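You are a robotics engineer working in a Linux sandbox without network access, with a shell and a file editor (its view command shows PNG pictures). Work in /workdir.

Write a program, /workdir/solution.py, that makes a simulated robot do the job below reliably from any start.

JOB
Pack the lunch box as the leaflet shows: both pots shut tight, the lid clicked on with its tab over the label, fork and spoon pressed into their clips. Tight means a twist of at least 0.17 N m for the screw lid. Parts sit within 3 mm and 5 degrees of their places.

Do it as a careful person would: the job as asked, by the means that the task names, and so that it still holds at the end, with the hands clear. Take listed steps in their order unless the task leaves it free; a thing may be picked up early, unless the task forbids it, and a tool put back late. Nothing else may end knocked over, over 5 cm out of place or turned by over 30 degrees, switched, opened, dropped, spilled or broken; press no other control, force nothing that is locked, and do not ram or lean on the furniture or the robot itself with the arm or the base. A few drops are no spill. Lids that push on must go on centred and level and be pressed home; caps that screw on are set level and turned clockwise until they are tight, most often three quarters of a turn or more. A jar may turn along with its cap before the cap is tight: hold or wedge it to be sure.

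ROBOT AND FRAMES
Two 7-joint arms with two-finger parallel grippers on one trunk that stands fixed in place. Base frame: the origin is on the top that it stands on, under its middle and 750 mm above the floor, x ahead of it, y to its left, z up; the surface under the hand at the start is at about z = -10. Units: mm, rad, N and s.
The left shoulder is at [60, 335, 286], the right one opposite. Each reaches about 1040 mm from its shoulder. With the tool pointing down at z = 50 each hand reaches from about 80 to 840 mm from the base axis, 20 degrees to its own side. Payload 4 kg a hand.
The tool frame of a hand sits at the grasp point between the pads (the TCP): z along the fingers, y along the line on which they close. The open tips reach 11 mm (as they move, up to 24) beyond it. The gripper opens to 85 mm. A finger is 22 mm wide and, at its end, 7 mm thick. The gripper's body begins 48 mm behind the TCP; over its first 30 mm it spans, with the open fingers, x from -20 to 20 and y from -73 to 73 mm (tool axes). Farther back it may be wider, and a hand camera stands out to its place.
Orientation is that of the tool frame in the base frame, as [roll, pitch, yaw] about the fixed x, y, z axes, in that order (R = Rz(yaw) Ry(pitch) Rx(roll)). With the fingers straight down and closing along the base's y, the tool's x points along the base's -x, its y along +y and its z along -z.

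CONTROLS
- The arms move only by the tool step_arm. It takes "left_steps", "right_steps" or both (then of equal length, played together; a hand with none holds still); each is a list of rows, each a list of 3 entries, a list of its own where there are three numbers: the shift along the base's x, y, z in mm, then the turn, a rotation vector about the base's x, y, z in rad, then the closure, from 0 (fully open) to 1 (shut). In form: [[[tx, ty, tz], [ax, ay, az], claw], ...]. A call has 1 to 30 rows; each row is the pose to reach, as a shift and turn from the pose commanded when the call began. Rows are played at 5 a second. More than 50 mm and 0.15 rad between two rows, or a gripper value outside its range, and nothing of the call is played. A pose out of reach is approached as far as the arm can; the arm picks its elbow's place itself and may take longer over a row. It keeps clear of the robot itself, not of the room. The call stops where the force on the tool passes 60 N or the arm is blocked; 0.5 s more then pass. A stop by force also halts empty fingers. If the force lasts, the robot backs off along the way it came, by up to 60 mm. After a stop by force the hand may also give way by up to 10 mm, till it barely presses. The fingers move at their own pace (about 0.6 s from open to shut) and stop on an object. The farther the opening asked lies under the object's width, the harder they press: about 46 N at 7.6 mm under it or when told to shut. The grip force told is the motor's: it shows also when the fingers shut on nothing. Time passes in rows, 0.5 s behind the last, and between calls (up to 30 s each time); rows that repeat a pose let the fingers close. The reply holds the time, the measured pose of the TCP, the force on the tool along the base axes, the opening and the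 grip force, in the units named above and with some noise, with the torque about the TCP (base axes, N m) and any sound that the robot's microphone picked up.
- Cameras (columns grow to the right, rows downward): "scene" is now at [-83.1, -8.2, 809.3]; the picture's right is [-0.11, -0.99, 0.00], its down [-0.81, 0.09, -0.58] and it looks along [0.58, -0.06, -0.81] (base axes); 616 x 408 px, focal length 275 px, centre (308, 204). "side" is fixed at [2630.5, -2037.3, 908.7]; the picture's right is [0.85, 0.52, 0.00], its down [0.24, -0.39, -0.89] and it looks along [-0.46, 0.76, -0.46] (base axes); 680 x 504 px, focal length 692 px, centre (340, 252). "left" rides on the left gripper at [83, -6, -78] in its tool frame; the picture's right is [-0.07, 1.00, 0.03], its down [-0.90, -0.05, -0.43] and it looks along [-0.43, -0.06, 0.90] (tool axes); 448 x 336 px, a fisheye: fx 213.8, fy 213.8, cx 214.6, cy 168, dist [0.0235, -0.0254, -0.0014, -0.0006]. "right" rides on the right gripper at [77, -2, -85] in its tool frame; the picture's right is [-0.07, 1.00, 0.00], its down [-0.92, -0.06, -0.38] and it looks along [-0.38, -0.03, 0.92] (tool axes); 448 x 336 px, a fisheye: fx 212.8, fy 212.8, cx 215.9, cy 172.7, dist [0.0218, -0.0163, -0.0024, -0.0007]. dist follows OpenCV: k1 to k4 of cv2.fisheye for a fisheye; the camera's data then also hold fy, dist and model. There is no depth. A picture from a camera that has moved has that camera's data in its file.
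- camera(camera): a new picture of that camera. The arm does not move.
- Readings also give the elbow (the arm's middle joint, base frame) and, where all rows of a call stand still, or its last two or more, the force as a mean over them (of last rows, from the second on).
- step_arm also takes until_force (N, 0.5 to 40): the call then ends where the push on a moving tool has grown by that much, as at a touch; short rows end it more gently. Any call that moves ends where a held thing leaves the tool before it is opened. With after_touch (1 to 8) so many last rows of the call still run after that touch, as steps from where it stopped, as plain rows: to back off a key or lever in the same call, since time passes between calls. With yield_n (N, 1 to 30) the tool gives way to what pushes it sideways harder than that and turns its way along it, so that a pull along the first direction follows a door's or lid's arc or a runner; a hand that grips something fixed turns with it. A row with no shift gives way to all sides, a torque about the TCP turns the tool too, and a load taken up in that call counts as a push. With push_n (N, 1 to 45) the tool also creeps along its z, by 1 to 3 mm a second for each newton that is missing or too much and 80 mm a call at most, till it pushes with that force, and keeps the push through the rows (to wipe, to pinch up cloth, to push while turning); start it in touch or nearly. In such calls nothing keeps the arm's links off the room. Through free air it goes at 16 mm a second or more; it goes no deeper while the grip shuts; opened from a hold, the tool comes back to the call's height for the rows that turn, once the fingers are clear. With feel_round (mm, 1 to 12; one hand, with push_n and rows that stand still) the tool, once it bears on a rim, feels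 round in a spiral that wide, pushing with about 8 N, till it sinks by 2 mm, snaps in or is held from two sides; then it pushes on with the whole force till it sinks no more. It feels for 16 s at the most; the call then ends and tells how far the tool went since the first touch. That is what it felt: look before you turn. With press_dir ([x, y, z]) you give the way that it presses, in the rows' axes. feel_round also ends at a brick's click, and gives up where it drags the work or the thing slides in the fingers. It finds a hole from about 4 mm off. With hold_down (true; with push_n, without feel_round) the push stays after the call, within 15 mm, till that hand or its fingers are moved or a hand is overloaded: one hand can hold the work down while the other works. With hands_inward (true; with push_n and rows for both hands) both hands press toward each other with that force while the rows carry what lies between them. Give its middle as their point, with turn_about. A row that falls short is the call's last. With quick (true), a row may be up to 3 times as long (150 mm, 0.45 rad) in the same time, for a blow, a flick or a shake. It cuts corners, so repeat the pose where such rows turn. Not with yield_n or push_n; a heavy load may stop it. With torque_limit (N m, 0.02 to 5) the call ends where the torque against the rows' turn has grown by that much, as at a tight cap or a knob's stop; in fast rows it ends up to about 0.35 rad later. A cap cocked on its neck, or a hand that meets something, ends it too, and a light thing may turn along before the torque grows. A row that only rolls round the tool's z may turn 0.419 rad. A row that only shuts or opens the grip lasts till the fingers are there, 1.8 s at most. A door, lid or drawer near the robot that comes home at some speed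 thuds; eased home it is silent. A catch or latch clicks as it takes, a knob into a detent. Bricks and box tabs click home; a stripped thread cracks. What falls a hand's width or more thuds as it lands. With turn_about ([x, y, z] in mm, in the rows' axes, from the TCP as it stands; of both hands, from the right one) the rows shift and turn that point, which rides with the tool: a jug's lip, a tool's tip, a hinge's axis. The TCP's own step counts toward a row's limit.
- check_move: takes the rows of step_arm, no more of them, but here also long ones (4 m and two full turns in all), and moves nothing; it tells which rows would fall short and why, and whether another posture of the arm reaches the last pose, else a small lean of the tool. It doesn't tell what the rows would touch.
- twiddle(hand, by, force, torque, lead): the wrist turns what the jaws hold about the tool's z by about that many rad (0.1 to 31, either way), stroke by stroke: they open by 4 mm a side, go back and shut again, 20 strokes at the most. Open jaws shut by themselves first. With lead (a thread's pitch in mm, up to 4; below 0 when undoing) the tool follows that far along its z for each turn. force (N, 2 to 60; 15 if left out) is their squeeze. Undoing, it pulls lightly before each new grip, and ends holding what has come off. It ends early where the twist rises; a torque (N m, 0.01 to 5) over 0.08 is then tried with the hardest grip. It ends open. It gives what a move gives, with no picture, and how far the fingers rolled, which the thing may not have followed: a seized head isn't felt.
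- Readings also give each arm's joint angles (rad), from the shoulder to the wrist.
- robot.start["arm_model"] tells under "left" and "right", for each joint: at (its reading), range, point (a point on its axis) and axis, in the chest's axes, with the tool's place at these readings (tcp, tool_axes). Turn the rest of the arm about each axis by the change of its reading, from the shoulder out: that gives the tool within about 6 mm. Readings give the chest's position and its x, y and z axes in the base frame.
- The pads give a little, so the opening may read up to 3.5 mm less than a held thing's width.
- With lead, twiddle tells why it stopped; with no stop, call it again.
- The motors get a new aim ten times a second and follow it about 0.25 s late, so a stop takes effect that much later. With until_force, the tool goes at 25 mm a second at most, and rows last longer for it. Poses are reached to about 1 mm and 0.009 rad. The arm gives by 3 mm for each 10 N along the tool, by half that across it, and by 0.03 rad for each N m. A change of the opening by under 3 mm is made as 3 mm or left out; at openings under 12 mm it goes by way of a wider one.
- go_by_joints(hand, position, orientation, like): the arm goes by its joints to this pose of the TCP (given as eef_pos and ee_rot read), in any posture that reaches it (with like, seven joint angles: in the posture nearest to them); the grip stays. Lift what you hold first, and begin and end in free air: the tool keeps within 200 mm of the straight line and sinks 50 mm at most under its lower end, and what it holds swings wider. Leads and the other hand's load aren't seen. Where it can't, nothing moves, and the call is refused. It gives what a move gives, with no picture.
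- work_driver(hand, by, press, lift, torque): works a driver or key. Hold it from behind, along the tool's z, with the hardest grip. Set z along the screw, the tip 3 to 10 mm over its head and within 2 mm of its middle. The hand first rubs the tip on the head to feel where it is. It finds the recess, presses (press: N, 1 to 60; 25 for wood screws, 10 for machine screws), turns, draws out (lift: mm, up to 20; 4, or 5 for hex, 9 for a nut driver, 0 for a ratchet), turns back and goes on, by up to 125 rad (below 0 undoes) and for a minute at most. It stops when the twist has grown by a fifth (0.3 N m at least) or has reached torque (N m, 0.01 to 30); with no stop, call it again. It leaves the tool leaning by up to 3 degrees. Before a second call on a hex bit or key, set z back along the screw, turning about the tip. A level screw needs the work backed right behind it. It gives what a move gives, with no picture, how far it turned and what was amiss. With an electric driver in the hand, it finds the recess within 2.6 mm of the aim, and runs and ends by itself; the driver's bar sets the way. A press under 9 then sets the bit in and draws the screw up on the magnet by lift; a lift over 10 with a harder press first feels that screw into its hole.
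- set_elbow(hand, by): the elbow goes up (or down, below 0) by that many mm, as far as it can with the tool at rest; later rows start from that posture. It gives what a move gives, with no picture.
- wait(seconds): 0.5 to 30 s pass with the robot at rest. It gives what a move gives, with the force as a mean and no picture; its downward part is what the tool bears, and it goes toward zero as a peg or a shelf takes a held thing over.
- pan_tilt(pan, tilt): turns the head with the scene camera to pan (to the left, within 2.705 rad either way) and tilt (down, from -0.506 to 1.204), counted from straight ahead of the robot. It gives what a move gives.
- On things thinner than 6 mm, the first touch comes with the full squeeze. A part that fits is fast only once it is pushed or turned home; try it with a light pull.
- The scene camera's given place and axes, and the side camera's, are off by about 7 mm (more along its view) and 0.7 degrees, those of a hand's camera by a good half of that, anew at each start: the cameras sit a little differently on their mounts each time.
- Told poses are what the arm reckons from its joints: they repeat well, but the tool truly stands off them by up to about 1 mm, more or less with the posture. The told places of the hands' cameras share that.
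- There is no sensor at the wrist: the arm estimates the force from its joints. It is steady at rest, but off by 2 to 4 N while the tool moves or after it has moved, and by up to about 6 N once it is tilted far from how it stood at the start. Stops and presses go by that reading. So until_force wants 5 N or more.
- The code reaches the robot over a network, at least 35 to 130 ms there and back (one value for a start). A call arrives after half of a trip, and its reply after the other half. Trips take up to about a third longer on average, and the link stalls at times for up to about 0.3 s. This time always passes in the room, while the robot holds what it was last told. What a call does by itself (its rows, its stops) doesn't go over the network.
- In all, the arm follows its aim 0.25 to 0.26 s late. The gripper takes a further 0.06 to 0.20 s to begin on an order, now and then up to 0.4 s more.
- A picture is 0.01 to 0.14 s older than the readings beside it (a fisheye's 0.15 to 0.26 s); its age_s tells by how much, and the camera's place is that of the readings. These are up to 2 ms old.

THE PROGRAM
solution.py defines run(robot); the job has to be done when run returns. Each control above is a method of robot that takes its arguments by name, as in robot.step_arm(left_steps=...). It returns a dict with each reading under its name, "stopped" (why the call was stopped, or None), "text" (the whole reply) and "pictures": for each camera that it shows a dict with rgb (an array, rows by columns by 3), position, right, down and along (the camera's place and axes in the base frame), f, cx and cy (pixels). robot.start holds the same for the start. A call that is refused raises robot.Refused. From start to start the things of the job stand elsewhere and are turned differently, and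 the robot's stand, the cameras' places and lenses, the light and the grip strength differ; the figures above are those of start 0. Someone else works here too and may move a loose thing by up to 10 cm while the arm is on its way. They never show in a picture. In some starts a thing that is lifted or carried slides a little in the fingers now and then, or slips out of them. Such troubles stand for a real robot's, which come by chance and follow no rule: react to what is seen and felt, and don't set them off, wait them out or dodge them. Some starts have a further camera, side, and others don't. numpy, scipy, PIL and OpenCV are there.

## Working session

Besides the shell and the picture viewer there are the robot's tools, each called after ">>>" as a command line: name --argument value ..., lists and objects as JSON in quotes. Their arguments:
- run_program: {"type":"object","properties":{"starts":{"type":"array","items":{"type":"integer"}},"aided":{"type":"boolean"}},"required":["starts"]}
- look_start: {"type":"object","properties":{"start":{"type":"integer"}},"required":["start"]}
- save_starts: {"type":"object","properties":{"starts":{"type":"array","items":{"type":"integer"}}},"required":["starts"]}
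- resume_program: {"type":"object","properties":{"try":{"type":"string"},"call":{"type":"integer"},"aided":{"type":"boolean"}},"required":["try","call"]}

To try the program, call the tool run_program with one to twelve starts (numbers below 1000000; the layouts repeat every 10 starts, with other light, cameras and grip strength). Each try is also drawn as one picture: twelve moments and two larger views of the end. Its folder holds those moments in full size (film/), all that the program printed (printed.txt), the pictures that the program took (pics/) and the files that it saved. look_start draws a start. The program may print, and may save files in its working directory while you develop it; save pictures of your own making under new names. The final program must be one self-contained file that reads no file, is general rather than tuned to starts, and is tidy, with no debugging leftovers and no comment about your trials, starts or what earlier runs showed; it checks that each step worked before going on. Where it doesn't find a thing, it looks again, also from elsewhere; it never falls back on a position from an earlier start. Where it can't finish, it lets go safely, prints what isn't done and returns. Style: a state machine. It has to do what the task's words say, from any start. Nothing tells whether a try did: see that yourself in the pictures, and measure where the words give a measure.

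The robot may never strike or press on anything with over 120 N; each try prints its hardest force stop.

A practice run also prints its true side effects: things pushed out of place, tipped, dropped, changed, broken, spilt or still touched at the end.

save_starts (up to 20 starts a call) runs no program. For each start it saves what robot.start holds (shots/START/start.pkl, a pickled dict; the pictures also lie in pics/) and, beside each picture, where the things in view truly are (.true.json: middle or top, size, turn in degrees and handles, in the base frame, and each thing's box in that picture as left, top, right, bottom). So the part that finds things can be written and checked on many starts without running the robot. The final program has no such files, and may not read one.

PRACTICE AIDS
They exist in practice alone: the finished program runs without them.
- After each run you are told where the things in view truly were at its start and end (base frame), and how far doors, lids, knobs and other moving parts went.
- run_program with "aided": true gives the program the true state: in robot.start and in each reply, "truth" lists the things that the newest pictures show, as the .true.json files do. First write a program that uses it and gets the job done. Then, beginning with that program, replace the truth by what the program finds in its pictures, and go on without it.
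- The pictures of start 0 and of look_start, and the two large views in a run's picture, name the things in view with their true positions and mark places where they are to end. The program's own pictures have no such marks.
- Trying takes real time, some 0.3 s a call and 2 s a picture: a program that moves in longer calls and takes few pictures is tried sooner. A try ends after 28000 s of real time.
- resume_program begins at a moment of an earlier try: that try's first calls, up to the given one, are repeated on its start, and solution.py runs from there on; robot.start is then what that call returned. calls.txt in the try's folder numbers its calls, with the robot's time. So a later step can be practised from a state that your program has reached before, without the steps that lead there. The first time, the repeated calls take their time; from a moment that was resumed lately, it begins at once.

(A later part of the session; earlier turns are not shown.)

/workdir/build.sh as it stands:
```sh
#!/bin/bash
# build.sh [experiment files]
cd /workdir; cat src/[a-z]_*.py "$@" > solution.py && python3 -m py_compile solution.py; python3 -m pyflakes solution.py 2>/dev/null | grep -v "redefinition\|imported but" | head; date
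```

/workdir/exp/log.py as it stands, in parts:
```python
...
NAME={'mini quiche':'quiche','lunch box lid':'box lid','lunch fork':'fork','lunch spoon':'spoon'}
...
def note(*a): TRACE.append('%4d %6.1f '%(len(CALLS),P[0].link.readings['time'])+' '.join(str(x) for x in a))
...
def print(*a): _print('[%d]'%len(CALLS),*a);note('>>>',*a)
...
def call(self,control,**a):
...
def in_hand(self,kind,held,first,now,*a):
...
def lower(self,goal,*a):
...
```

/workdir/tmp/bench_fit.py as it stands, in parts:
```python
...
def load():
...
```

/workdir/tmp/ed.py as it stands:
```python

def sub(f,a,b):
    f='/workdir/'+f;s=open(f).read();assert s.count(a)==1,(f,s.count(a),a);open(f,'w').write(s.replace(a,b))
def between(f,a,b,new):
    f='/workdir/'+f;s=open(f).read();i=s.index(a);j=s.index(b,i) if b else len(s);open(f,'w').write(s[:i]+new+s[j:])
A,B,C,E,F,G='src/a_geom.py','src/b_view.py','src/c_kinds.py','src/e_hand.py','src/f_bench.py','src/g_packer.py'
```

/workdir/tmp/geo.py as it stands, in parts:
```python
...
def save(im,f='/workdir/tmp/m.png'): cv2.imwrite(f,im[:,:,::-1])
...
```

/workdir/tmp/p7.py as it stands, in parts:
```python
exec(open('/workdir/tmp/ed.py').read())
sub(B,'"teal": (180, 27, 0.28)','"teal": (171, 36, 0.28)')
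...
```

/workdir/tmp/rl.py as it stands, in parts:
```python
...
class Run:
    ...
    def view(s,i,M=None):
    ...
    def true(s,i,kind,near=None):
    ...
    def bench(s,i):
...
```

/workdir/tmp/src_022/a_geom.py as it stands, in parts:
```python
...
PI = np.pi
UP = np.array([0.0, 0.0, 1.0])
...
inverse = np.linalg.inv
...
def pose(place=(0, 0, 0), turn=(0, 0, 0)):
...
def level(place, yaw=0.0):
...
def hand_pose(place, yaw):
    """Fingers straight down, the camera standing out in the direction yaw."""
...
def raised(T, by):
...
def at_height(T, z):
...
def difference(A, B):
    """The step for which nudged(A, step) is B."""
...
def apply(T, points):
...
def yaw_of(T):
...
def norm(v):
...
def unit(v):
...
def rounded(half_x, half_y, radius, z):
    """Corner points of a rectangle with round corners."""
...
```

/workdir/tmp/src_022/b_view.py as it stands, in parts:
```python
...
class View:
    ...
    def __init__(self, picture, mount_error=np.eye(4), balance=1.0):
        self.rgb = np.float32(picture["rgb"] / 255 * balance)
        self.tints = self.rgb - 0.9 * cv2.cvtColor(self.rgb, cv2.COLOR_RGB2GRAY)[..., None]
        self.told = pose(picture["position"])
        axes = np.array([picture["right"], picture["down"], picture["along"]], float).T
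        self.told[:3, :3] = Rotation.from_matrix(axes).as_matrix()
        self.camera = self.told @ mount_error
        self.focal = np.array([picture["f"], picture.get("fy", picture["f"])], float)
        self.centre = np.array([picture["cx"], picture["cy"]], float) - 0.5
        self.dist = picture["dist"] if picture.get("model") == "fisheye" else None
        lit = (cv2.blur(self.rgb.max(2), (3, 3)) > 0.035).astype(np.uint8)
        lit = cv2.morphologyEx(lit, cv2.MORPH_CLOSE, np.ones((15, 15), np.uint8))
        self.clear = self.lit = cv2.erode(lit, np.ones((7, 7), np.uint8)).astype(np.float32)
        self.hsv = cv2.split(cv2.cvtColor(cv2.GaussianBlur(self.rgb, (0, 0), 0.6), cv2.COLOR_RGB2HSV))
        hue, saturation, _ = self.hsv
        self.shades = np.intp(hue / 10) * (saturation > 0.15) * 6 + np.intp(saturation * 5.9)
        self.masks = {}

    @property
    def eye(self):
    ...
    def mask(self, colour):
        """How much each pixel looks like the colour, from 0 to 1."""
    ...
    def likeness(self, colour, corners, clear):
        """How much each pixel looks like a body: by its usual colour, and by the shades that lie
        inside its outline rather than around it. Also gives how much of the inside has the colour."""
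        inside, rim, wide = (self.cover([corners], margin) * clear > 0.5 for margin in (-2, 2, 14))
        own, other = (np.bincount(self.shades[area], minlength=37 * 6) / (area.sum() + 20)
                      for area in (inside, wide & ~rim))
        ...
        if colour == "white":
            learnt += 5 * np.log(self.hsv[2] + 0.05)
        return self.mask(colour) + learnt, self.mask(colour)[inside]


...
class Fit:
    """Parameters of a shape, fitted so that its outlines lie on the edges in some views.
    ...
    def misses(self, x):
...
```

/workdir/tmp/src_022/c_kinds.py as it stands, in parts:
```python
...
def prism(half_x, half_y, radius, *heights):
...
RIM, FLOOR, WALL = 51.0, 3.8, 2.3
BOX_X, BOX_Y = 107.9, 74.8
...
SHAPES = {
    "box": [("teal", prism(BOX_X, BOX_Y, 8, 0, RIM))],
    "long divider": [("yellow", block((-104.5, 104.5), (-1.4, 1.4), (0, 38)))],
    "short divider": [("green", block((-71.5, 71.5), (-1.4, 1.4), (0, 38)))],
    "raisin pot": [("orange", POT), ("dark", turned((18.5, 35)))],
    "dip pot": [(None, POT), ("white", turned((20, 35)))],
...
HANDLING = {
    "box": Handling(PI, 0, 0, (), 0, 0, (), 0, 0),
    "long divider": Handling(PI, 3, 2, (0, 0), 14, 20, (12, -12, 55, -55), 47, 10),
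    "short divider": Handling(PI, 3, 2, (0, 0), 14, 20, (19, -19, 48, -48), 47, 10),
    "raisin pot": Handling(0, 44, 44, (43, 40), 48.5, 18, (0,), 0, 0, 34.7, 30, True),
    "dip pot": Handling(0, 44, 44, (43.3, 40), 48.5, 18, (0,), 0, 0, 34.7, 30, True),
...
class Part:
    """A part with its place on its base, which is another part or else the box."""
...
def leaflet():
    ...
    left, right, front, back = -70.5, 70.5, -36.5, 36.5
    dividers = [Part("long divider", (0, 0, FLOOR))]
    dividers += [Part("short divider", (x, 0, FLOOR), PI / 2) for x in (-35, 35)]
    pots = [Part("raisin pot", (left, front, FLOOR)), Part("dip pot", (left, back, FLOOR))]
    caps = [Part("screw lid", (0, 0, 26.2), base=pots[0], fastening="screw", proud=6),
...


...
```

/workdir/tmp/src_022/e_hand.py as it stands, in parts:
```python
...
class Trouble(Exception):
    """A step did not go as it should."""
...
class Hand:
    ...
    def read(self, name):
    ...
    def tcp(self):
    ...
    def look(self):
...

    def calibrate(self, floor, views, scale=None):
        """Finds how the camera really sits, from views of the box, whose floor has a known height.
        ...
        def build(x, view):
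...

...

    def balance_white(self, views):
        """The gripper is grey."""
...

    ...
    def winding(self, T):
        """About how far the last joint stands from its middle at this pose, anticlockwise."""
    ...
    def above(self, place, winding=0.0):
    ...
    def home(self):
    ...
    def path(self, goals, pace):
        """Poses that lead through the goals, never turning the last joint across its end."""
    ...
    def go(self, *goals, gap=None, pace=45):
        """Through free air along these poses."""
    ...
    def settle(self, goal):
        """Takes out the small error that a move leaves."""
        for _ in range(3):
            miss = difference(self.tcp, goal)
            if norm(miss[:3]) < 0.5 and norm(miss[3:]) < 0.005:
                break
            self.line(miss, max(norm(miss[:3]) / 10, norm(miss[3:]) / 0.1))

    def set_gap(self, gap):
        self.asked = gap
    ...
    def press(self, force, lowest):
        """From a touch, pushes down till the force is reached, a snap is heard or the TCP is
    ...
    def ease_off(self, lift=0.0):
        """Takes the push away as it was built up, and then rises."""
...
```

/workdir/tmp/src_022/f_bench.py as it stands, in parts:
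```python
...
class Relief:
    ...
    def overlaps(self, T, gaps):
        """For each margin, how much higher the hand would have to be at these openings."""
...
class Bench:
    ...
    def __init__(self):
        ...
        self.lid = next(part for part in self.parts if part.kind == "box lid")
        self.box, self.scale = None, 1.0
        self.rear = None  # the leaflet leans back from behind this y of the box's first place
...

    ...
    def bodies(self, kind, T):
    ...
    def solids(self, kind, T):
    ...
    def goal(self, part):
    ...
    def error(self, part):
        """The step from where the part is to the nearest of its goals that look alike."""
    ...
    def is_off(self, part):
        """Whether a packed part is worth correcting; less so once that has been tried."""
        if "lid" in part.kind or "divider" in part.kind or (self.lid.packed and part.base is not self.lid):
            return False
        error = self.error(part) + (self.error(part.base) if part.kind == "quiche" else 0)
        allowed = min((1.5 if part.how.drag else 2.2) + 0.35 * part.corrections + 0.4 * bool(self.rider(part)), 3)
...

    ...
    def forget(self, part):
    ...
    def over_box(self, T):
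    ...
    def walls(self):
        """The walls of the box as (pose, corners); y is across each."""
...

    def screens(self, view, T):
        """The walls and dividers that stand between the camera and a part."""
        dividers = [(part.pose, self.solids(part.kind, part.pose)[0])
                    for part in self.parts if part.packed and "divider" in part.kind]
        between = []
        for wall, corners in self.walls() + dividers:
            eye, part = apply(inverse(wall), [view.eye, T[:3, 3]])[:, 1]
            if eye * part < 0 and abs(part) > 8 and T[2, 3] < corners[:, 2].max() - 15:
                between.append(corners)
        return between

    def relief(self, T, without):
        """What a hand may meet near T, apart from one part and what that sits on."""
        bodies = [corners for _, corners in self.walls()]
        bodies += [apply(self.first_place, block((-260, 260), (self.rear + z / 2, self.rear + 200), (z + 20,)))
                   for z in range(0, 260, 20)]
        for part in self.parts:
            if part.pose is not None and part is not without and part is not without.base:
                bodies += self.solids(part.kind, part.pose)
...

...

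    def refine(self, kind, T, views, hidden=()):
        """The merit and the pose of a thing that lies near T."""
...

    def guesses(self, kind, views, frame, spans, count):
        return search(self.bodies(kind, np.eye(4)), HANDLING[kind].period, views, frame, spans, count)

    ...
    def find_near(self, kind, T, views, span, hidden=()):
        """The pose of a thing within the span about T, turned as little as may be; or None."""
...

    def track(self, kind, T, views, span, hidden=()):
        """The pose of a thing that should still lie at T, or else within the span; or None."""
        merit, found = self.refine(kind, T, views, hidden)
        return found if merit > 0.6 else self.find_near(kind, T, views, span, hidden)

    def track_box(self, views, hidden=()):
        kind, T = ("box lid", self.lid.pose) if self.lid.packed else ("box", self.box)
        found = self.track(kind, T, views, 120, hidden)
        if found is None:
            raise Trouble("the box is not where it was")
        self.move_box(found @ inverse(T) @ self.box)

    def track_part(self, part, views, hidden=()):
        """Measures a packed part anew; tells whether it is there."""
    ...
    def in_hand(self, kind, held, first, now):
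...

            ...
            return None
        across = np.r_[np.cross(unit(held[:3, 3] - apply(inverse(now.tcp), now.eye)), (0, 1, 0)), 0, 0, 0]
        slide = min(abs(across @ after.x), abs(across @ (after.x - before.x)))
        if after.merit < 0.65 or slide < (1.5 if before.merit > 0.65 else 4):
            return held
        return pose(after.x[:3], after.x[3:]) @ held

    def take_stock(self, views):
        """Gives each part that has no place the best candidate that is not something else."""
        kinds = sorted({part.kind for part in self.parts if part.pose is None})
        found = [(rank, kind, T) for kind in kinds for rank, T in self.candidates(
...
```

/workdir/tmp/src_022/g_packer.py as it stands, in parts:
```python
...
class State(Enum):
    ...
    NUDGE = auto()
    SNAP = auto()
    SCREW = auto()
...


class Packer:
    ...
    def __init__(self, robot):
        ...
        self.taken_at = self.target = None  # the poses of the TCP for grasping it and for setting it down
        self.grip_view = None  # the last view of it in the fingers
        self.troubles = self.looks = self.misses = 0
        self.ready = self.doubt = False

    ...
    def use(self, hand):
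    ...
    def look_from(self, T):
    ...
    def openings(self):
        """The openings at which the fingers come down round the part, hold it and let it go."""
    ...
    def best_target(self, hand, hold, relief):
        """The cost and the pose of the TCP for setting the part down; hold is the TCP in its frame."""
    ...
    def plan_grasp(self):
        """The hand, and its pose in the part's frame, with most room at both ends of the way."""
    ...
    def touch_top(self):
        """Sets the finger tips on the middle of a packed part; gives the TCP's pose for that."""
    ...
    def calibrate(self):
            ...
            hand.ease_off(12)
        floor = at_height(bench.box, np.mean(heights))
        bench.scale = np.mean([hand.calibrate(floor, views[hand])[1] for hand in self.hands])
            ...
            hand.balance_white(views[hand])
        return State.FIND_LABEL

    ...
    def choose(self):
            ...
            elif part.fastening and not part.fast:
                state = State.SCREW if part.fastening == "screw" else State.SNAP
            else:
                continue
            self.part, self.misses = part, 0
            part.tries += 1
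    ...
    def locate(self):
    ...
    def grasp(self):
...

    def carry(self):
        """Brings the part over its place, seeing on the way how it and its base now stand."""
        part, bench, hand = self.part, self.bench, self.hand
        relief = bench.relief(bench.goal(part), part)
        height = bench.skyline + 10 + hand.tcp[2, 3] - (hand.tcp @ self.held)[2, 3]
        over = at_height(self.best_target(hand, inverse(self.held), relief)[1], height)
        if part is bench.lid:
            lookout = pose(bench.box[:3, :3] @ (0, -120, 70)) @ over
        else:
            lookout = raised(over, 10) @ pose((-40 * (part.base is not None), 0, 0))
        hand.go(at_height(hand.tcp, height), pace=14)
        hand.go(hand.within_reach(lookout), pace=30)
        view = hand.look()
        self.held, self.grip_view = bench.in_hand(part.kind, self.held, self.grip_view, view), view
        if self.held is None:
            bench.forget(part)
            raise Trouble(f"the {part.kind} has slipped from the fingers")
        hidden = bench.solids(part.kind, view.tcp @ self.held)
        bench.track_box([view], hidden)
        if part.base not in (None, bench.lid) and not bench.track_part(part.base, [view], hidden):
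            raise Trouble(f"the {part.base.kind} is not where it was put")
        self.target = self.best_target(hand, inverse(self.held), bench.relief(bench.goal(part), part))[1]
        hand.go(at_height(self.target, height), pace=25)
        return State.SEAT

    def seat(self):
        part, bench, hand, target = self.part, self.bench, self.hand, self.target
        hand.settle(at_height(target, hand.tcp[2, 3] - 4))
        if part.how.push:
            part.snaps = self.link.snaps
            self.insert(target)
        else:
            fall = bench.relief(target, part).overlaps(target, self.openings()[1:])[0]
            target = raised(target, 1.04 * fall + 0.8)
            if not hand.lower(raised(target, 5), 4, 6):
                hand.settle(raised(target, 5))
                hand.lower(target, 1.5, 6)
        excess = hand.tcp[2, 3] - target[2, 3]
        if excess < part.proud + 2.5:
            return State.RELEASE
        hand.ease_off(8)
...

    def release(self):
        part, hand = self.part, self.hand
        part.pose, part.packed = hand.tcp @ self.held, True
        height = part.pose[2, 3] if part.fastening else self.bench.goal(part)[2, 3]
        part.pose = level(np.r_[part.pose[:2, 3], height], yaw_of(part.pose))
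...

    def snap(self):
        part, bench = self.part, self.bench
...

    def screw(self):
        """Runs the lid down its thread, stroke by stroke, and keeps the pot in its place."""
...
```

View /workdir/tmp/m.png

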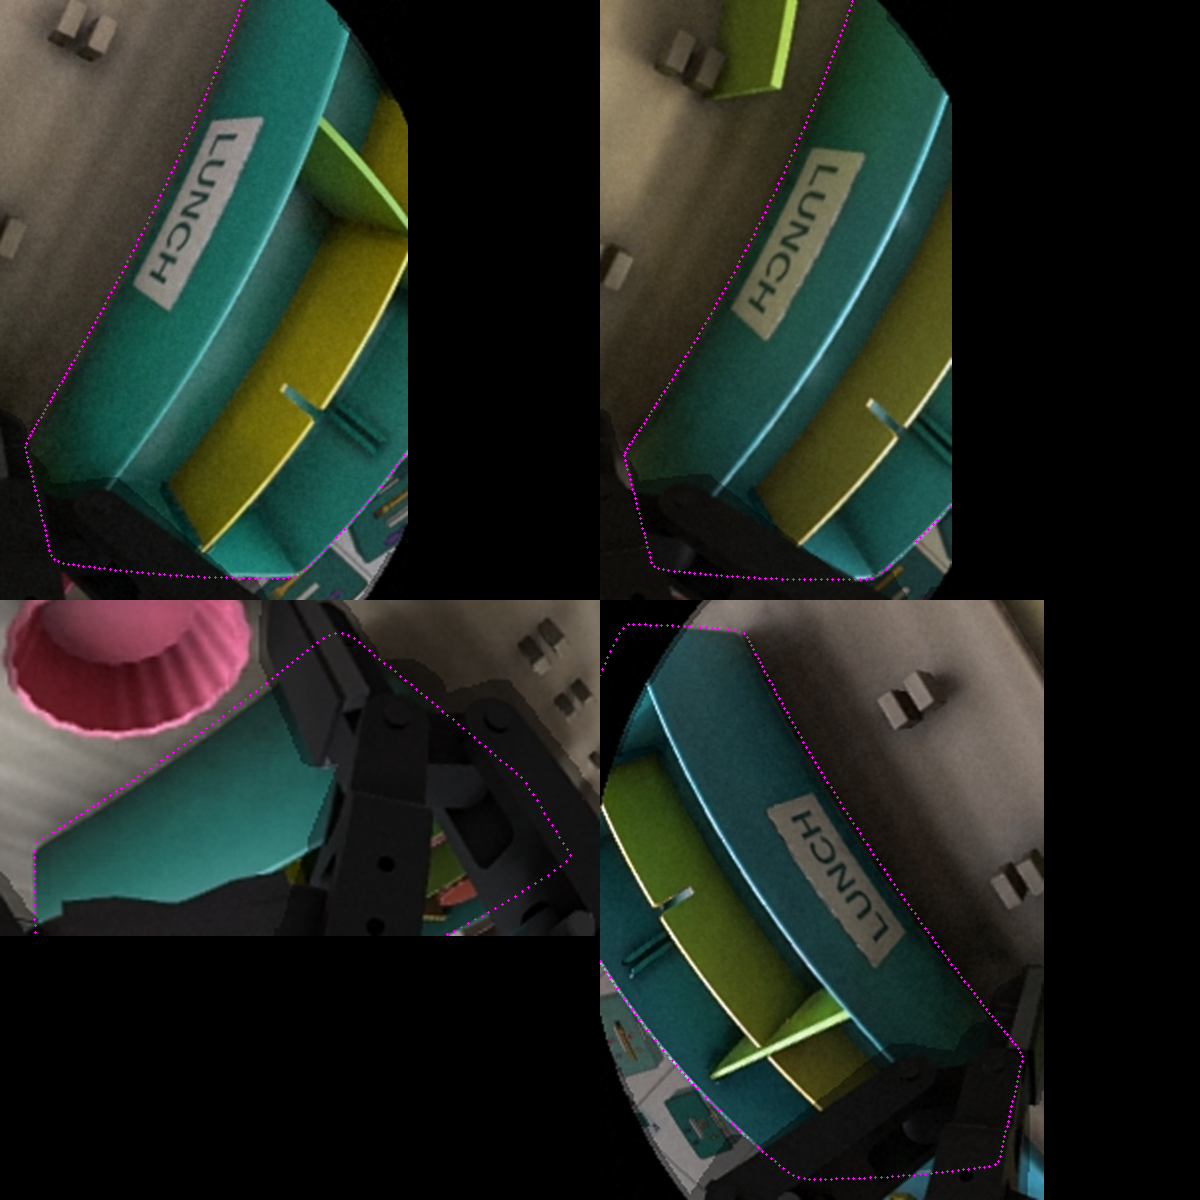

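```bash
cd /workdir && cat > tmp/w4.py <<'E'
exec(open('/workdir/tmp/rl.py').read())
rows=[]
for name in sys.argv[1:]:
    R=Run(name);L=R.log
    for i,l in enumerate(L):
        if l['state'] in('carry','nudge','snap','screw','locate','grasp') and l['box'] is not None and not l['parts'][13][1] and l['parts'][0][1]:
            j=max(k for k in range(i) if L[k]['state']=='check');b=R.bench(j+1)
            v=R.view(i)
            if norm((v.eye-b.box[:3,3])[:2])>330: continue
            hid=b.solids(b.parts[l['part']].kind,v.tcp@l['held']) if l['held'] is not None else []
            hid+=[c for p in b.parts if p.pose is not None and not p.packed for c in b.solids(p.kind,p.pose)]
            def build(x,view):
                return [('teal',apply(b.box,np.vstack([rounded(BOX_X-x[0],BOX_Y-x[0],8,x[1]),rounded(BOX_X,BOX_Y,8,RIM)])*b.scale))]
            F=Fit(build,np.zeros(2),(1e-4,)*2,[v],(6,),lambda v:hid)
            if not F.merit: continue
            _,n,a,c,t,edges,normals=F.pairs[0];C=SHAPES['box'][0][1]*b.scale;P=C[a]*(1-t)+C[c]*t;m=F.misses(F.x);da=m-F.misses(F.x+(1,0));dh=m-F.misses(F.x+(0,1))
            e=apply(inverse(b.box),v.eye)
            for ax,half in((0,BOX_X),(1,BOX_Y)):
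                for s in(1,-1):
                    k=(abs(P[:,ax]-s*half*b.scale)<.01)&(P[:,2]<1)
                    if k.sum()>25 and np.std(m[k])<.5: rows.append((np.degrees(np.arctan2(s*e[ax]-half*b.scale,e[2])),np.median(m[k]),np.median(da[k]),np.median(dh[k]),ax))
rows=np.array(rows)
for lo in range(0,70,5):
    k=(rows[:,0]>=lo)&(rows[:,0]<lo+5)
    if k.any(): print(lo,k.sum(),'px %.2f as inset %.2f +- %.2f as lift %.2f'%(np.median(rows[k,1]),np.median(rows[k,1]/rows[k,2]),np.std(rows[k,1]/rows[k,2]),np.median(rows[k,1]/rows[k,3])))
k=rows[:,0]>15;print(np.linalg.lstsq(rows[k,2:4],rows[k,1],rcond=None)[0])
E
time python3 tmp/w4.py $(ls runs | grep ^022)
```

```text
0 18 px 0.79 as inset 0.72 +- 1.27 as lift 23.10
5 14 px 1.50 as inset 1.40 +- 0.93 as lift 14.25
10 6 px 2.56 as inset 2.57 +- 0.95 as lift 10.66
15 7 px 1.77 as inset 1.72 +- 0.83 as lift 5.03
20 11 px 2.40 as inset 1.59 +- 0.61 as lift 3.77
25 24 px 2.36 as inset 2.31 +- 1.09 as lift 4.45
30 16 px 1.99 as inset 2.50 +- 0.50 as lift 4.02
35 12 px 2.35 as inset 3.22 +- 0.56 as lift 4.00
40 19 px 2.52 as inset 3.82 +- 0.56 as lift 3.99
45 18 px 2.60 as inset 3.57 +- 0.68 as lift 3.25
50 2 px 3.88 as inset 4.48 +- 0.25 as lift 3.55
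55 7 px 2.68 as inset 5.02 +- 0.87 as lift 2.97
[0.6  3.02]
real	0m18.457s
user	0m17.828s
sys	0m1.068s
```

```bash
cd /workdir && cat > tmp/w5.py <<'E'
exec(open('/workdir/tmp/rl.py').read())
# joint fit of the box's proportions on calibration views
from scipy.optimize import least_squares
out=[]
for name in sys.argv[1:]:
    R=Run(name);L=R.log;j=[i for i,l in enumerate(L) if l['state']=='find_label'][0];b=R.bench(j)
    floor=raised(b.box,FLOOR*b.scale)
    S={}
    for l in L:
        for t in l['truth'] or []:
            if not t.get('tilt'): S[t['name']]=t['size']
    ts=(S['long divider'][0]+S['short divider'][0]+S['lunch box lid'][0]+S['lunch box lid'][1]+S['lunch fork'][0]+S['lunch spoon'][0])
    for side in('left','right'):
        V=[R.view(i,np.eye(4)) for i in range(j) if L[i]['side']==side and L[i]['state']=='calibrate']
        res=[]
        for mode in(0,1,2,3):
            def build(x,view):
                shift=view.camera@inverse(view.told@pose(x[5:8],x[8:11]))
                box=prism(BOX_X,BOX_Y+x[12],8+x[13],-FLOOR*(mode==0),RIM-FLOOR+x[11])*x[4]
                return [('teal',apply(shift@level(x[:3],x[3]),box))]
            def hid(view):
                o=[]
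                for T,c in b.walls():
                    e=apply(inverse(T),view.eye)
                    if mode>=2 and .01<e[1]/e[2]<.25: o.append(np.vstack([c,c+8*T[:3,1]]))
                return o
            F=Fit(build,[*floor[:3,3],yaw_of(floor),1.02,0,0,0,0,0,0,0,0,0],[10,10,0,.1,.03,3,3,5,.006,.006,.006]+[3*(mode==3)]*3,V,(6,3,2,2),hid)
            res.append(np.r_[F.merit,F.misses(F.x).std(),F.x[4]/ts*975,F.x[5:8],F.x[8:11]*100,F.x[11:]])
        out.append(res)
out=np.array(out);np.set_printoptions(precision=3)
print(out.mean(0));print(out.std(0));print('hand diff scale',(out[::2,:,2]-out[1::2,:,2]).std(0))
E
time python3 tmp/w5.py $(ls runs | grep "^022\|^019")
```

```text
Traceback (most recent call last):
  File "/workdir/tmp/w5.py", line 12, in <module>
    ts=(S['long divider'][0]+S['short divider'][0]+S['lunch box lid'][0]+S['lunch box lid'][1]+S['lunch fork'][0]+S['lunch spoon'][0])
                                                                                               ~^^^^^^^^^^^^^^
KeyError: 'lunch fork'

real	0m6.636s
user	0m6.554s
sys	0m0.163s
```

```bash
cd /workdir && sed -i "s/if not t.get('tilt'): S\[t\['name'\]\]=t\['size'\]/S[t['name']]=t['size']/" tmp/w5.py && time python3 tmp/w5.py $(ls runs | grep "^022\|^019")
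```

```text
[[ 0.925  0.361  0.997  0.11  -0.647 -0.238  0.023 -0.196  0.037  0.     0.     0.   ]
 [ 0.926  0.347  0.997  0.098 -0.657 -0.248  0.016 -0.19   0.035  0.     0.     0.   ]
 [ 0.935  0.29   0.998  0.142 -0.678 -0.312 -0.01  -0.209  0.042  0.     0.     0.   ]
 [ 0.935  0.278  0.997  0.209 -0.7   -0.408 -0.034 -0.227  0.046  0.072  0.052  0.035]]
[[0.038 0.101 0.002 2.811 2.529 4.53  0.423 0.396 0.465 0.    0.    0.   ]
 [0.038 0.091 0.002 2.81  2.526 4.533 0.425 0.397 0.466 0.    0.    0.   ]
 [0.038 0.065 0.002 2.819 2.523 4.55  0.43  0.379 0.445 0.    0.    0.   ]
 [0.037 0.061 0.002 2.798 2.33  3.619 0.412 0.372 0.446 1.559 0.142 0.302]]
hand diff scale [0.002 0.002 0.001 0.002]
real	0m32.450s
user	0m32.298s
sys	0m0.297s
```

```bash
cd /workdir && cat > tmp/w6.py <<'E'
exec(open('/workdir/tmp/rl.py').read())
rows=[]
def boxfit(b,V,hid,mode):
    def hidden(view):
        o=list(hid)
        for T,c in b.walls():
            e=apply(inverse(T),view.eye)
            if mode>=2 and .01<e[1]/e[2]<.25: o.append(np.vstack([c,c+8*T[:3,1]]))
        return o
    C=prism(BOX_X,BOX_Y,8,FLOOR*(mode>0),RIM)*b.scale
    F=Fit(lambda x,view:[('teal',apply(b.box@pose(x[:3],x[3:]),C))],np.zeros(6),(5,5,0,0,0,.08) if mode<3 else (.2,.2,0,0,0,.003),V,(8,4,2,2),hidden)
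    return F
for name in sys.argv[1:]:
    R=Run(name);L=R.log
    for i,l in enumerate(L):
        if l['state'] in('carry','nudge','snap','screw') and not l['parts'][13][1] and l['parts'][0][1]:
            j=max(k for k in range(i) if L[k]['state']=='check');b=R.bench(j+1)
            if l['state']=='screw' and j<i-1: continue
            v=R.view(i);V=[R.view(j-1),R.view(j)]
            hid=b.solids(b.parts[l['part']].kind,v.tcp@l['held']) if l['held'] is not None else []
            r=[]
            for mode in range(4):
                F=boxfit(b,[v],hid,mode);G=boxfit(b,V,[],min(mode,2))
                r.append(np.r_[(F.x-G.x)[[0,1,5]]*(1,1,100),F.merit,L[j]['side']==l['side'],l['part']])
            if abs(np.array(r)[:,:2]).max()<8: rows.append(r)
rows=np.array(rows);np.save('/workdir/tmp/w6.npy',rows)
for same in(1,0):
    k=rows[:,0,4]==same;print(k.sum());d=rows[k][:,:,:3]
    print(np.c_[np.sqrt((d**2).mean(0)),np.percentile(abs(d),95,axis=0),abs(d).max(0),rows[k][:,:,3].min(0)])
E
time python3 tmp/w6.py $(ls runs | grep "^022")
```

```text
110
[[1.05 0.5  0.36 2.44 1.04 0.62 4.37 2.65 1.76 0.68]
 [0.95 0.44 0.34 2.   0.82 0.63 4.   2.89 1.49 0.68]
 [0.94 0.49 0.3  1.48 0.65 0.58 6.56 3.85 1.49 0.63]
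 [0.22 0.19 0.17 0.45 0.38 0.29 0.59 0.77 0.82 0.01]]
43
[[1.05 0.83 0.58 2.41 2.24 0.8  3.43 2.53 2.88 0.66]
 [1.   0.76 0.55 2.37 1.8  0.79 3.43 2.53 2.67 0.64]
 [0.9  0.7  0.39 1.57 1.32 0.62 3.43 2.53 1.22 0.67]
 [0.27 0.38 0.22 0.56 0.85 0.36 0.9  1.59 0.68 0.22]]
real	0m52.932s
user	0m52.665s
sys	0m0.612s
```

```bash
cd /workdir && python3 - <<'E'
import numpy as np
np.set_printoptions(precision=2,suppress=True,linewidth=200)
r=np.load('tmp/w6.npy')
for x in r:
    if x[3,3]<.7 or abs(x[2,:2]).max()>1.3: print(int(x[0,5]),int(x[0,4]),x[0,:4],x[2,:4],x[3,:4])
E
```

```text
1 1 [ 1.97 -1.05  0.63  1.  ] [ 1.97 -1.05  0.63  1.  ] [ 0.59 -0.77  0.52  0.79]
1 0 [ 3.43 -2.26  0.21  0.99] [ 3.43 -2.26  0.21  0.99] [ 0.04 -1.59  0.11  0.54]
2 0 [ 0.91  1.33 -0.27  0.99] [ 0.91  1.33 -0.27  0.99] [ 0.56  0.89 -0.03  0.98]
2 0 [ 2.42  2.53 -0.3   0.98] [ 2.42  2.53 -0.3   0.98] [0.21 1.12 0.68 0.22]
5 0 [1.6  0.17 0.04 1.  ] [1.6  0.17 0.04 1.  ] [ 0.9   0.12 -0.01  1.  ]
12 1 [-4.04 -0.14  0.95  0.83] [-1.35 -0.15  0.96  1.  ] [-0.03  0.03  0.55  0.92]
2 1 [-0.28  0.37  0.21  0.69] [-0.25 -0.66 -0.04  0.63] [-0.14 -0.04  0.01  0.65]
2 1 [ 3.21 -2.65  0.61  0.68] [ 3.23 -3.85  0.41  0.65] [ 0.03 -0.01  0.01  0.01]
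13 1 [-1.57  0.4   0.52  1.  ] [-1.59  0.38  0.46  1.  ] [-0.04  0.09  0.08  0.86]
12 0 [-2.99  0.78 -0.17  0.88] [-1.31  0.75 -0.14  0.99] [-0.04  0.47  0.1   0.98]
12 1 [-3.38 -0.11 -0.03  0.91] [-6.56  0.34  0.18  0.78] [-0.    0.06  0.02  0.79]
12 1 [-4.37  0.38 -0.02  0.88] [-2.77  0.36 -0.04  0.99] [-0.02  0.22  0.06  0.9 ]
13 1 [ 0.43  1.38 -0.48  1.  ] [ 0.44  1.4  -0.46  0.99] [0.02 0.19 0.05 1.  ]
2 1 [-0.12  0.39  0.6   0.71] [-0.11  0.61  0.52  0.68] [-0.    0.04  0.14  0.68]
6 1 [ 3.44 -0.11  0.09  0.88] [ 3.44 -0.11  0.09  0.88] [ 0.   -0.09  0.09  0.79]
11 0 [-0.56 -0.13  0.07  0.68] [-0.22 -0.21  0.18  0.67] [-0.09 -0.1   0.05  0.66]
```

```bash
cd /workdir && for s in 21 23 24 28; do echo == $s; awk '/== LOCATE short/{c++} c>=1{print} /== LOCATE raisin/{exit}' runs/022_start$s/trace.txt | grep "met at\|in hand\|seat\|>>>" | cut -c1-175 | sed 's/  */ /g' | awk '/met at/{printf "%s %s%s%s; ", $5,$6,$7,$8; next}{print}' ; done
```

```text
== 21
 120 207.5 in hand SLID 0.98 [-0.5 0.5 -1.6 0. 0.4 -0. ] 0.75 [ 0.4 -0.8 2.7 0. -3.4 -0.1] true-est [ 0.6 -0.8 -0.6] yaw -0.5 tilt 0 gap 2.8
39.6 [-0.30.]; 38.1 [-0.3-1.]; 25.2 [-0.31.]; 24.4 [-0.3-2.];  155 244.0 seat -> CARRY d [-1.39 1.91 36.86] push -2.5 w 1.5 yaw -90
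 158 246.2 in hand 0.83 [ 0.7 -0.1 2.1 0. -2.5 -0.2] 0.90 [ 0.5 -0.1 2.5 0. -2.7 -0.2] true-est [ 1.2 0.2 -4. ] yaw 0.3 tilt 4 gap 2.8
37.3 [-0.30.]; 25.6 [-0.3-1.]; 27.0 [-0.31.]; 26.1 [-0.3-2.];  196 284.3 >>> SEAT: the short divider stops 31 mm over its place
 240 362.5 in hand 0.99 [-0.4 -0.5 -2.8 0. 0.8 -0. ] 0.89 [ 0.2 -0. 1.1 0. -2.2 0.1] true-est [-0.4 -0. 0.3] yaw 0.3 tilt 0 gap 2.8
0.0 [0.1-0.;  250 377.2 seat -> RELEASE d [ 0.04 0.46 -0.06] push 10.7 w 0.1 yaw -90
 277 414.8 in hand 1.00 [ 0.2 -0.1 -0.2 0. -0.8 0.1] 0.88 [ 0.4 0.1 0.5 0. -1.8 0.1] true-est [0. 0.1 0. ] yaw -0.3 tilt 0 gap 2.8
-0.8 [0.-0.];  287 429.4 seat -> RELEASE d [-0.54 -0.08 -0.86] push 14.0 w -0.1 yaw -90
== 23
 115 216.9 in hand 1.00 [ 0.1 0.2 -1.5 0. 0.4 0. ] 0.97 [-0.6 0.2 2.1 0. -0.2 0.2] true-est [ 0.5 -0.1 0.2] yaw -0.1 tilt 0 gap 2.7
0.1 [0.0.];  127 233.2 seat -> RELEASE d [-0.23 -0.46 0.1 ] push 9.5 w -0.4 yaw -90
 156 273.1 in hand SLID 0.99 [-0.3 0.1 -1.7 0. 0.1 -0. ] 0.89 [ 2. -0.1 3.2 0. -2.8 -0.1] true-est [ 0.4 -0.1 -0.6] yaw -0.3 tilt 0 gap 2.7
18.7 [-0.20.]; 16.9 [-0.2-1.]; 16.2 [-0.21.]; 15.6 [-0.2-2.];  191 310.5 seat -> CARRY d [-0.51 1.77 28.12] push -0.3 w 0.8 yaw -90
 194 312.9 in hand 0.94 [ 1. -0.2 2.2 0. -1.2 -0.1] 0.96 [ 0.2 -0.3 1.7 0. -1.9 -0.1] true-est [-0.8 0.1 -4. ] yaw -0.4 tilt 3 gap 2.7
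17.9 [-0.20.]; 14.6 [-0.2-1.]; 15.6 [-0.21.]; 15.6 [-0.2-2.];  228 350.3 >>> SEAT: the short divider stops 19 mm over its place
 268 432.0 in hand SLID 0.97 [-0.4 0.2 -2.2 0. -0. 0. ] 0.84 [ 0.7 0. 2.5 0. -2. -0.4] true-est [ 0.5 -0.4 0.1] yaw 0.2 tilt 0 gap 2.7
3.8 [-0.20.]; -0.8 [-0.2-1.];  286 455.9 seat -> RELEASE d [ 0.36 1.11 -1.12] push 8.8 w 0.8 yaw -90
== 24
 120 223.1 in hand 0.99 [-0.3 0.1 -0.4 0. 0. -0. ] 0.85 [ 0.6 -0.4 1.8 0. -1.3 -0.3] true-est [-0.1 0.3 -0.5] yaw 0.2 tilt 1 gap 2.9
0.0 [-0.0.];  129 237.2 seat -> RELEASE d [-0.01 0.11 -0.07] push 13.3 w -0.4 yaw -90
 156 274.9 in hand 0.96 [-0.1 -0.1 -1.4 0. 1.1 -0. ] 0.82 [ 0.1 0. -0.2 0. 0.3 -0.2] true-est [ 0.2 0.4 -1.1] yaw 0.2 tilt 0 gap 2.9
46.1 [-0.-0.]; 46.2 [1.-0.]; 18.9 [2.-0.]; 19.2 [2.-3.];  193 314.9 seat -> CARRY d [ 1.96 3.62 31.43] push 0.1 w -0.5 yaw -90
 196 317.4 in hand 0.82 [ 0.1 0. -0.2 0. 0.3 -0.2] 0.78 [-0.6 0.1 1.1 0. 2.2 -0.1] true-est [0.9 0.3 1.2] yaw 0.1 tilt 3 gap 2.9
16.9 [-0.-0.]; 19.6 [-0.-1.]; 16.4 [-0.1.]; 1.7 [-0.-2.];  228 353.8 seat -> RELEASE d [-0.31 2.38 0.53] push 8.9 w -0.5 yaw -90
== 28
 120 227.3 in hand 1.00 [ 0.5 0.1 -4. 0. 1. -0.1] 0.87 [-0.4 -0.1 1.5 0. 0.6 -0. ] true-est [ 0.4 0.2 -0.6] yaw -0.2 tilt 0 gap 2.9
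-0.1 [-0.0.];  132 244.8 seat -> RELEASE d [ 0.24 -0.25 -0.11] push 11.9 w 0.9 yaw -90
 156 277.8 in hand 0.90 [-0.2 -0.1 -3.3 0. 0.6 0.1] 0.93 [-0.6 -0.1 1.5 0. 1.2 -0. ] true-est [0.1 0.2 2.4] yaw 0.9 tilt 3 gap 2.9
20.7 [0.-0.]; 15.3 [0.-1.]; 3.8 [0.1.]; 1.8 [0.-2.];  191 319.3 seat -> RELEASE d [0.01 2.06 1.29] push 9.6 w 0.8 yaw -90
```

```bash
cd /workdir && python3 - <<'E'
exec(open('tmp/ed.py').read())
# blown-out pixels
sub(B,'''        self.masks = {}
''','''        self.blown = picture["rgb"].max(2) > 248
        self.masks = {}
''')
sub(B,'''        return self.mask(colour) + learnt, self.mask(colour)[inside]''','''        return self.mask(colour) + learnt, np.maximum(self.mask(colour), 0.3 * self.blown)[inside]''')
# box shape
sub(C,'''prism(BOX_X, BOX_Y, 8, 0, RIM))],''','''prism(BOX_X, BOX_Y, 8, FLOOR, RIM))],''')
between(E,'    def calibrate(self, floor','    def balance_white','')
between(F,'    def screens(self','    def relief(self','''    def screens(self, view, T):
        """The walls and dividers that stand between the camera and a part."""
        dividers = [(part.pose, self.solids(part.kind, part.pose)[0])
                    for part in self.parts if part.packed and "divider" in part.kind]
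        between = []
        for wall, corners in self.walls() + dividers:
            eye, part = apply(inverse(wall), [view.eye, T[:3, 3]])[:, 1]
            if eye * part < 0 and abs(part) > 8 and T[2, 3] < corners[:, 2].max() - 15:
                between.append(corners)
        return between

    def mirrors(self, view):
        """The walls whose outside is seen at so flat an angle that it takes the colour of the board."""
        eyes = [(apply(inverse(wall), view.eye), wall, corners) for wall, corners in self.walls()]
        return [np.vstack([corners, corners + 8 * wall[:3, 1]])
                for eye, wall, corners in eyes if 0.01 < eye[1] / eye[2] < 0.25]

''')
between(F,'    def refine(self','    def guesses','''    def calibrate(self, views, with_scale):
        """Fits the box at its known height and the way a camera really sits on its hand.
        Gives the box's pose, the scale and the camera's error."""
        def build(x, view):
            shift = view.camera @ inverse(view.told @ pose(x[4:7], x[7:]))
            return [("teal", apply(shift @ self.box @ level((*x[:2], 0), x[2]), SHAPES["box"][0][1] * x[3]))]

        fit = Fit(build, [0, 0, 0, self.scale, 0, 0, 0, 0, 0, 0],
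                  [10, 10, 0.1, 0.03 * with_scale, 3, 3, 5, 0.006, 0.006, 0.006],
                  views, (14, 10, 6, 3, 2, 2), self.mirrors)
        if fit.merit < 0.55:
            raise Trouble("a camera's views of the box do not agree")
        return self.box @ level((*fit.x[:2], 0), fit.x[2]), fit.x[3], pose(fit.x[4:7], fit.x[7:])

    def refine(self, kind, T, views, hidden=(), leeway=5.0):
        """The merit and the pose of a thing that lies near T."""
        turn = 0.016 * leeway * bool(HANDLING[kind].period)
        lift, pitch = (3, 0.05) if kind in ("fork", "spoon") and not self.over_box(T) else (0, 0)
        fit = Fit(lambda x, view: self.bodies(kind, T @ pose(x[:3], x[3:])), np.zeros(6),
                  (leeway, leeway, lift, 0, pitch, turn), views, (8, 4, 2, 2),
                  lambda view: list(hidden) + (self.mirrors(view) if kind == "box" else self.screens(view, T)))
        return fit.merit, T @ pose(fit.x[:3], fit.x[3:])

''')
between(F,'    def track(self','    def track_box','''    def track(self, kind, T, views, span, hidden=()):
        """The pose of a thing that should still lie at T, or else within the span; or None.
        A single view says little along some directions, so it has to show a shift clearly."""
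        merit, found = self.refine(kind, T, views, hidden)
        if len(views) == 1:
            steady = self.refine(kind, T, views, hidden, 0.25)
            merit, found = steady if steady[0] > max(merit - 0.15, 0.6) else (merit, found)
        return found if merit > 0.6 else self.find_near(kind, T, views, span, hidden)

''')
between(F,'        across = np.r_[np.cross','    def take_stock','''        across = np.r_[np.cross(unit(held[:3, 3] - apply(inverse(now.tcp), now.eye)), (0, 1, 0)), 0, 0, 0]
        slide = min(across @ after.x, across @ (after.x - before.x), key=abs)
        if "divider" in kind or after.merit < 0.65 or abs(slide) < (1.5 if before.merit > 0.65 else 4):
            return held
        if kind in ("box lid", "fork", "spoon"):  # only these show how they lean
            return pose(after.x[:3], after.x[3:]) @ held
        return raised(held, slide / across[2])

''')
sub(F,'self.box, self.scale = None, 1.0','self.box, self.scale = None, 1.02')
sub(F,'''        if "lid" in part.kind or "divider" in part.kind or (self.lid.packed and part.base is not self.lid):
            return False
''','''        guided = "lid" in part.kind or "divider" in part.kind
        if guided or part.fast or (self.lid.packed and part.base is not self.lid):
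            return False
''')
between(G,'        floor = at_height(bench.box','        return State.FIND_LABEL','''        bench.box = at_height(bench.box, np.mean(heights) - FLOOR * bench.scale)
        bench.scale = np.mean([bench.calibrate(views[hand], True)[1] for hand in self.hands])
        for hand in self.hands:
            bench.box, _, hand.mount_error = bench.calibrate(views[hand], False)
            hand.balance_white(views[hand])
''')
E
grep -n "hold" runs/022_start21/printed.txt | head -3; python3 - <<'E'
import json,glob
d=json.load(open(sorted(glob.glob('/workdir/shots/100/pics/*scene.true.json'))[0]))
for t in d: print(t)
import pickle
s=pickle.load(open('/workdir/shots/100/start.pkl','rb'));print(s['arm_model']['left'])
E
```

```text
time_s
things
{'at': [-0.27838, 0.31433, -0.92084, 1.49051, 0.25028, 1.46032, 2.4946], 'range': [[-3.05433, 3.05433], [-2.19911, 2.19911], [-3.05433, 3.05433], [0.03491, 2.53073], [-3.05433, 3.05433], [-2.04204, 2.04204], [-3.05433, 3.05433]], 'point': [[60.0, 330.0, -128.3], [58.5, 335.2, 0.0], [119.3, 359.2, 200.1], [178.3, 372.0, 401.8], [340.1, 242.2, 380.3], [424.0, 178.6, 368.7], [423.9, 178.5, 201.2]], 'axis': [[0.0, 0.0, -1.0], [-0.2747, 0.9615, 0.0], [0.2973, 0.0849, 0.951], [0.5617, 0.7899, -0.2461], [0.7934, -0.5986, -0.1102], [0.6023, 0.7983, 0.0], [0.0, 0.0, -1.0]], 'slides': [False, False, False, False, False, False, False], 'tcp': [423.9, 178.5, 59.2], 'tool_axes': [[-1.0, -0.0007, 0.0], [-0.0007, 1.0, 0.0], [0.0, 0.0, -1.0]]}
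```

```bash
cd /workdir && python3 - <<'E'
exec(open('tmp/ed.py').read())
sub(G,'''        for _ in range(3):
            hand, hold = self.plan_grasp()
            self.use(hand)
            over = at_height(level((part.pose @ hold)[:3, 3], yaw_of(part.pose @ hold)), bench.cruise) @ pose(turn=(PI, 0, 0))
''','''        for _ in range(3):
            hand, hold = self.plan_grasp()
            self.use(hand)
            if part is bench.lid:  # in the hand, it will hide the box
                bench.track_box([self.look_from(at_height(bench.goal(part) @ hold, bench.cruise + 10))])
            over = at_height(hand_pose((part.pose @ hold)[:3, 3], yaw_of(part.pose @ hold)), bench.cruise)
''')
between(G,'    def carry(self):','    def release(self):','''    def carry(self):
        """Brings the part over its place and sees there how it, the box and its base now stand."""
        part, bench, hand = self.part, self.bench, self.hand
        height = bench.skyline + 10 + hand.tcp[2, 3] - (hand.tcp @ self.held)[2, 3]
        over = self.best_target(hand, inverse(self.held), bench.relief(bench.goal(part), part))[1]
        hand.go(at_height(hand.tcp, height), pace=14)
        hand.go(at_height(over, height), pace=30)
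        view = hand.look()
        self.held = bench.in_hand(part.kind, self.held, self.grip_view, view)
        if self.held is None:
            bench.forget(part)
            raise Trouble(f"the {part.kind} has slipped from the fingers")
        hidden = bench.solids(part.kind, view.tcp @ self.held)
        if part is not bench.lid:
            bench.track_box([view], hidden)
        if part.base not in (None, bench.lid) and not bench.track_part(part.base, [view], hidden) and part.tries < 2:
            raise Trouble(f"the {part.base.kind} does not show where it was put")
        self.target = self.best_target(hand, inverse(self.held), bench.relief(bench.goal(part), part))[1]
        hand.go(at_height(self.target, height), pace=25)
        return State.SEAT

    def seat(self):
        part, bench, hand, target = self.part, self.bench, self.hand, self.target
        hand.settle(at_height(target, hand.tcp[2, 3] - 4))
        if part.how.push:
            part.snaps = self.link.snaps
            self.insert(target)
        else:
            fall = bench.relief(target, part).overlaps(target, self.openings()[1:])[0]
            target = raised(target, 1.04 * fall + 0.8)
            if not hand.lower(raised(target, 5), 4, 6):
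                hand.settle(raised(target, 5))
                hand.lower(target, 1.5, 6)
        excess = hand.tcp[2, 3] - target[2, 3]
        if excess > part.proud + 2.5:
            hand.ease_off(8)
            raise Trouble(f"the {part.kind} stops {excess:.0f} mm over its place")
        part.fast = part.fastening == "slot" and abs(excess) < 1.8
        return State.RELEASE

    def insert(self, target):
        """Lowers the part into its seat. Where it comes down on an edge instead, it is tried a little
        to and fro. For a divider the height tells the edge: the rim, where it has to go away from
        the end that bears, then the guides, then the notch."""
        part, hand = self.part, self.hand
        entry = part.how.entry * self.bench.scale
        height, across, along = entry, iter((-1, 2, -3, 4, -2)), iter((0.7, -1.4, 2.1, -2.8, 1.4))
        for _ in range(5):
            hand.go(at_height(target, min(target[2, 3] + height + 4, hand.tcp[2, 3])), pace=8)
            hand.settle(at_height(target, hand.tcp[2, 3]))
            unloaded = hand.read("wrist_torque")
            hand.lower(raised(target, -5), 2, 5.5)
            height = hand.tcp[2, 3] - target[2, 3]
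            if height < part.proud + 2.5:
                hand.press(part.how.push, target[2, 3] - 3)
                return
            if "divider" in part.kind and height > entry - 6:
                hand.press(5, hand.tcp[2, 3] - 2)
                shift = (-np.sign(np.cross(UP, hand.read("wrist_torque") - unloaded) @ target[:3, 0]), 0, 0)
            else:
                shift = (next(along), 0, 0) if "divider" in part.kind and height < 30 else (0, next(across), 0)
            hand.ease_off(4)
            target = target @ pose(shift)

''')
sub(G,'''        height = part.pose[2, 3] if part.fastening else''','''        height = part.pose[2, 3] if part.fastening in ("snap", "screw") else''')
between(G,'    def snap(self):','    def screw(self):','''    def press(self):
        """Presses the part home. What snaps must have been heard to, or have borne the full force twice."""
        part, bench = self.part, self.bench
        start = self.touch_top()
        silent = part.fastening == "snap" and self.link.snaps == part.snaps
        self.hand.press(54 if silent else 25, start[2, 3] - 14)
        if silent and self.link.snaps == part.snaps:
            self.hand.ease_off()
            self.hand.press(54, start[2, 3] - 14)
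        excess = self.excess()
        self.hand.ease_off(12)
        part.packed = part.fast = excess < 2.4
        part.pose = at_height(part.pose, bench.goal(part)[2, 3] + excess * (not part.fast))
        if not part.fast:
            print(f"The {part.kind} does not go home and stands {excess:.1f} mm high.")
        return State.CHECK

''')
sub(G,'    SNAP = auto()','    PRESS = auto()')
sub(G,'else State.SNAP','else State.PRESS')
sub(G,'self.part, self.misses = part, 0','self.part = part')
sub(G,'self.troubles = self.looks = self.misses = 0','self.troubles = self.looks = 0')
sub(G,'# the last view of it in the fingers','# the view of it as it was grasped')
sub(C,'''47, 10),
    "short''','''47, 10, 38),
    "short''')
sub(C,'''48, -48), 47, 10),''','''48, -48), 47, 10, 38),''')
sub(C,'''    dividers = [Part("long divider", (0, 0, FLOOR))]
    dividers += [Part("short divider", (x, 0, FLOOR), PI / 2) for x in (-35, 35)]
''','''    dividers = [Part("long divider", (0, 0, FLOOR), fastening="slot", proud=7)]
    dividers += [Part("short divider", (x, 0, FLOOR), PI / 2, fastening="slot", proud=7) for x in (-35, 35)]
''')
E
grep -n "fastening" src/*.py | cut -c1-170
cat > exp/drops.py <<'E'

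def choose(self):
    b=self.bench;rng=np.random.default_rng(int(abs(b.box[0,3])*1000))
    first=3 if rng.random()<0.5 else 0
    if not all(p.fast for p in b.parts[:first]): return _choose(self)
    for k in ([0,1,2,3,4,13,14,15] if first==0 else [5,6,7,8,9,10,11,12,13,14,15]):
        self.part=p=b.parts[k]
        try:
            if self.locate() is not State.GRASP: continue
            if self.grasp() is not State.CARRY: continue
            h=self.hand;self.state='drop'
            height=b.skyline+10+h.tcp[2,3]-(h.tcp@self.held)[2,3]+(15 if k>12 else 0)
            over=at_height(self.best_target(h,inverse(self.held),b.relief(b.goal(p),p))[1],height)
            h.go(at_height(h.tcp,height),pace=14)
            poses=h.path([over],30);o=h.tcp;n=max(1,int(len(poses)*rng.uniform(.25,.95)))
            rows=[[list(map(float,s[:3])),list(map(float,s[3:])),float(1-(h.asked if i<n else min(self.openings()[0]+14,85))/85)] for i,s in enumerate([difference(o,T) for T in poses[:n]+[poses[n-1]]*3])]
            self.link.call('step_arm',**{h.side+'_steps':rows});self.held=None;h.asked=85
            at=h.tcp[:3,3].copy();h.go(at_height(h.tcp,b.ground+150));self.state='ring'
            for t in np.array([2.3,.8,-.8,-2.3])*(1 if h.winding(h.tcp)>0 else -1):
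                h.go(h.above(np.r_[at[:2],b.ground+135],t));h.look()
            c=[t for t in LAST[0] if NAME.get(t['name'],t['name'])==p.kind]
            if c:
                t=min(c,key=lambda t:norm(at-t['centre']));note('@',p.kind,apply(inverse(b.box),at).round(),apply(inverse(b.box),t['centre']).round(),t['tilt'])
            p.pose=None
        except Trouble as t:
            note('@',t);self.held=None;self.hand.set_gap(60);self.hand.go(at_height(self.hand.tcp,b.ground+150))
    return State.FINISH
_choose=Packer.choose
Packer.choose=choose
E
./build.sh exp/log.py exp/drops.py
```

```text
src/c_kinds.py:81:    def __init__(self, kind, place, yaw=0.0, base=None, fastening=None, proud=0.0):
src/c_kinds.py:84:        self.fastening, self.proud = fastening, proud  # proud: its height until it is fastened
src/c_kinds.py:94:    dividers = [Part("long divider", (0, 0, FLOOR), fastening="slot", proud=7)]
src/c_kinds.py:95:    dividers += [Part("short divider", (x, 0, FLOOR), PI / 2, fastening="slot", proud=7) for x in (-35, 35)]
src/c_kinds.py:97:    caps = [Part("screw lid", (0, 0, 26.2), base=pots[0], fastening="screw", proud=6),
src/c_kinds.py:98:            Part("snap lid", (0, 0, 26), base=pots[1], fastening="snap", proud=5.5)]
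src/c_kinds.py:102:    lid = Part("box lid", (0, 0, 43.5), fastening="snap", proud=1.5)
src/c_kinds.py:103:    cutlery = [Part(kind, (-23.5, y, 15.9), base=lid, fastening="snap", proud=1.5)
src/f_bench.py:94:        covered = part.base is not self.lid if self.lid.packed else rider and rider.fastening
src/g_packer.py:106:        if part.fastening == "screw" and not part.fast:
src/g_packer.py:213:            elif part.fastening and not part.fast:
src/g_packer.py:214:                state = State.SCREW if part.fastening == "screw" else State.PRESS
src/g_packer.py:308:        part.fast = part.fastening == "slot" and abs(excess) < 1.8
src/g_packer.py:338:        height = part.pose[2, 3] if part.fastening in ("snap", "screw") else self.bench.goal(part)[2, 3]
src/g_packer.py:379:        step = self.bench.error(part.base if part.fastening else part)
src/g_packer.py:390:        silent = part.fastening == "snap" and self.link.snaps == part.snaps
src/g_packer.py:466:                if not part.packed or (part.fastening and not part.fast) or self.bench.is_off(part)]
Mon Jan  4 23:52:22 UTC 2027
```

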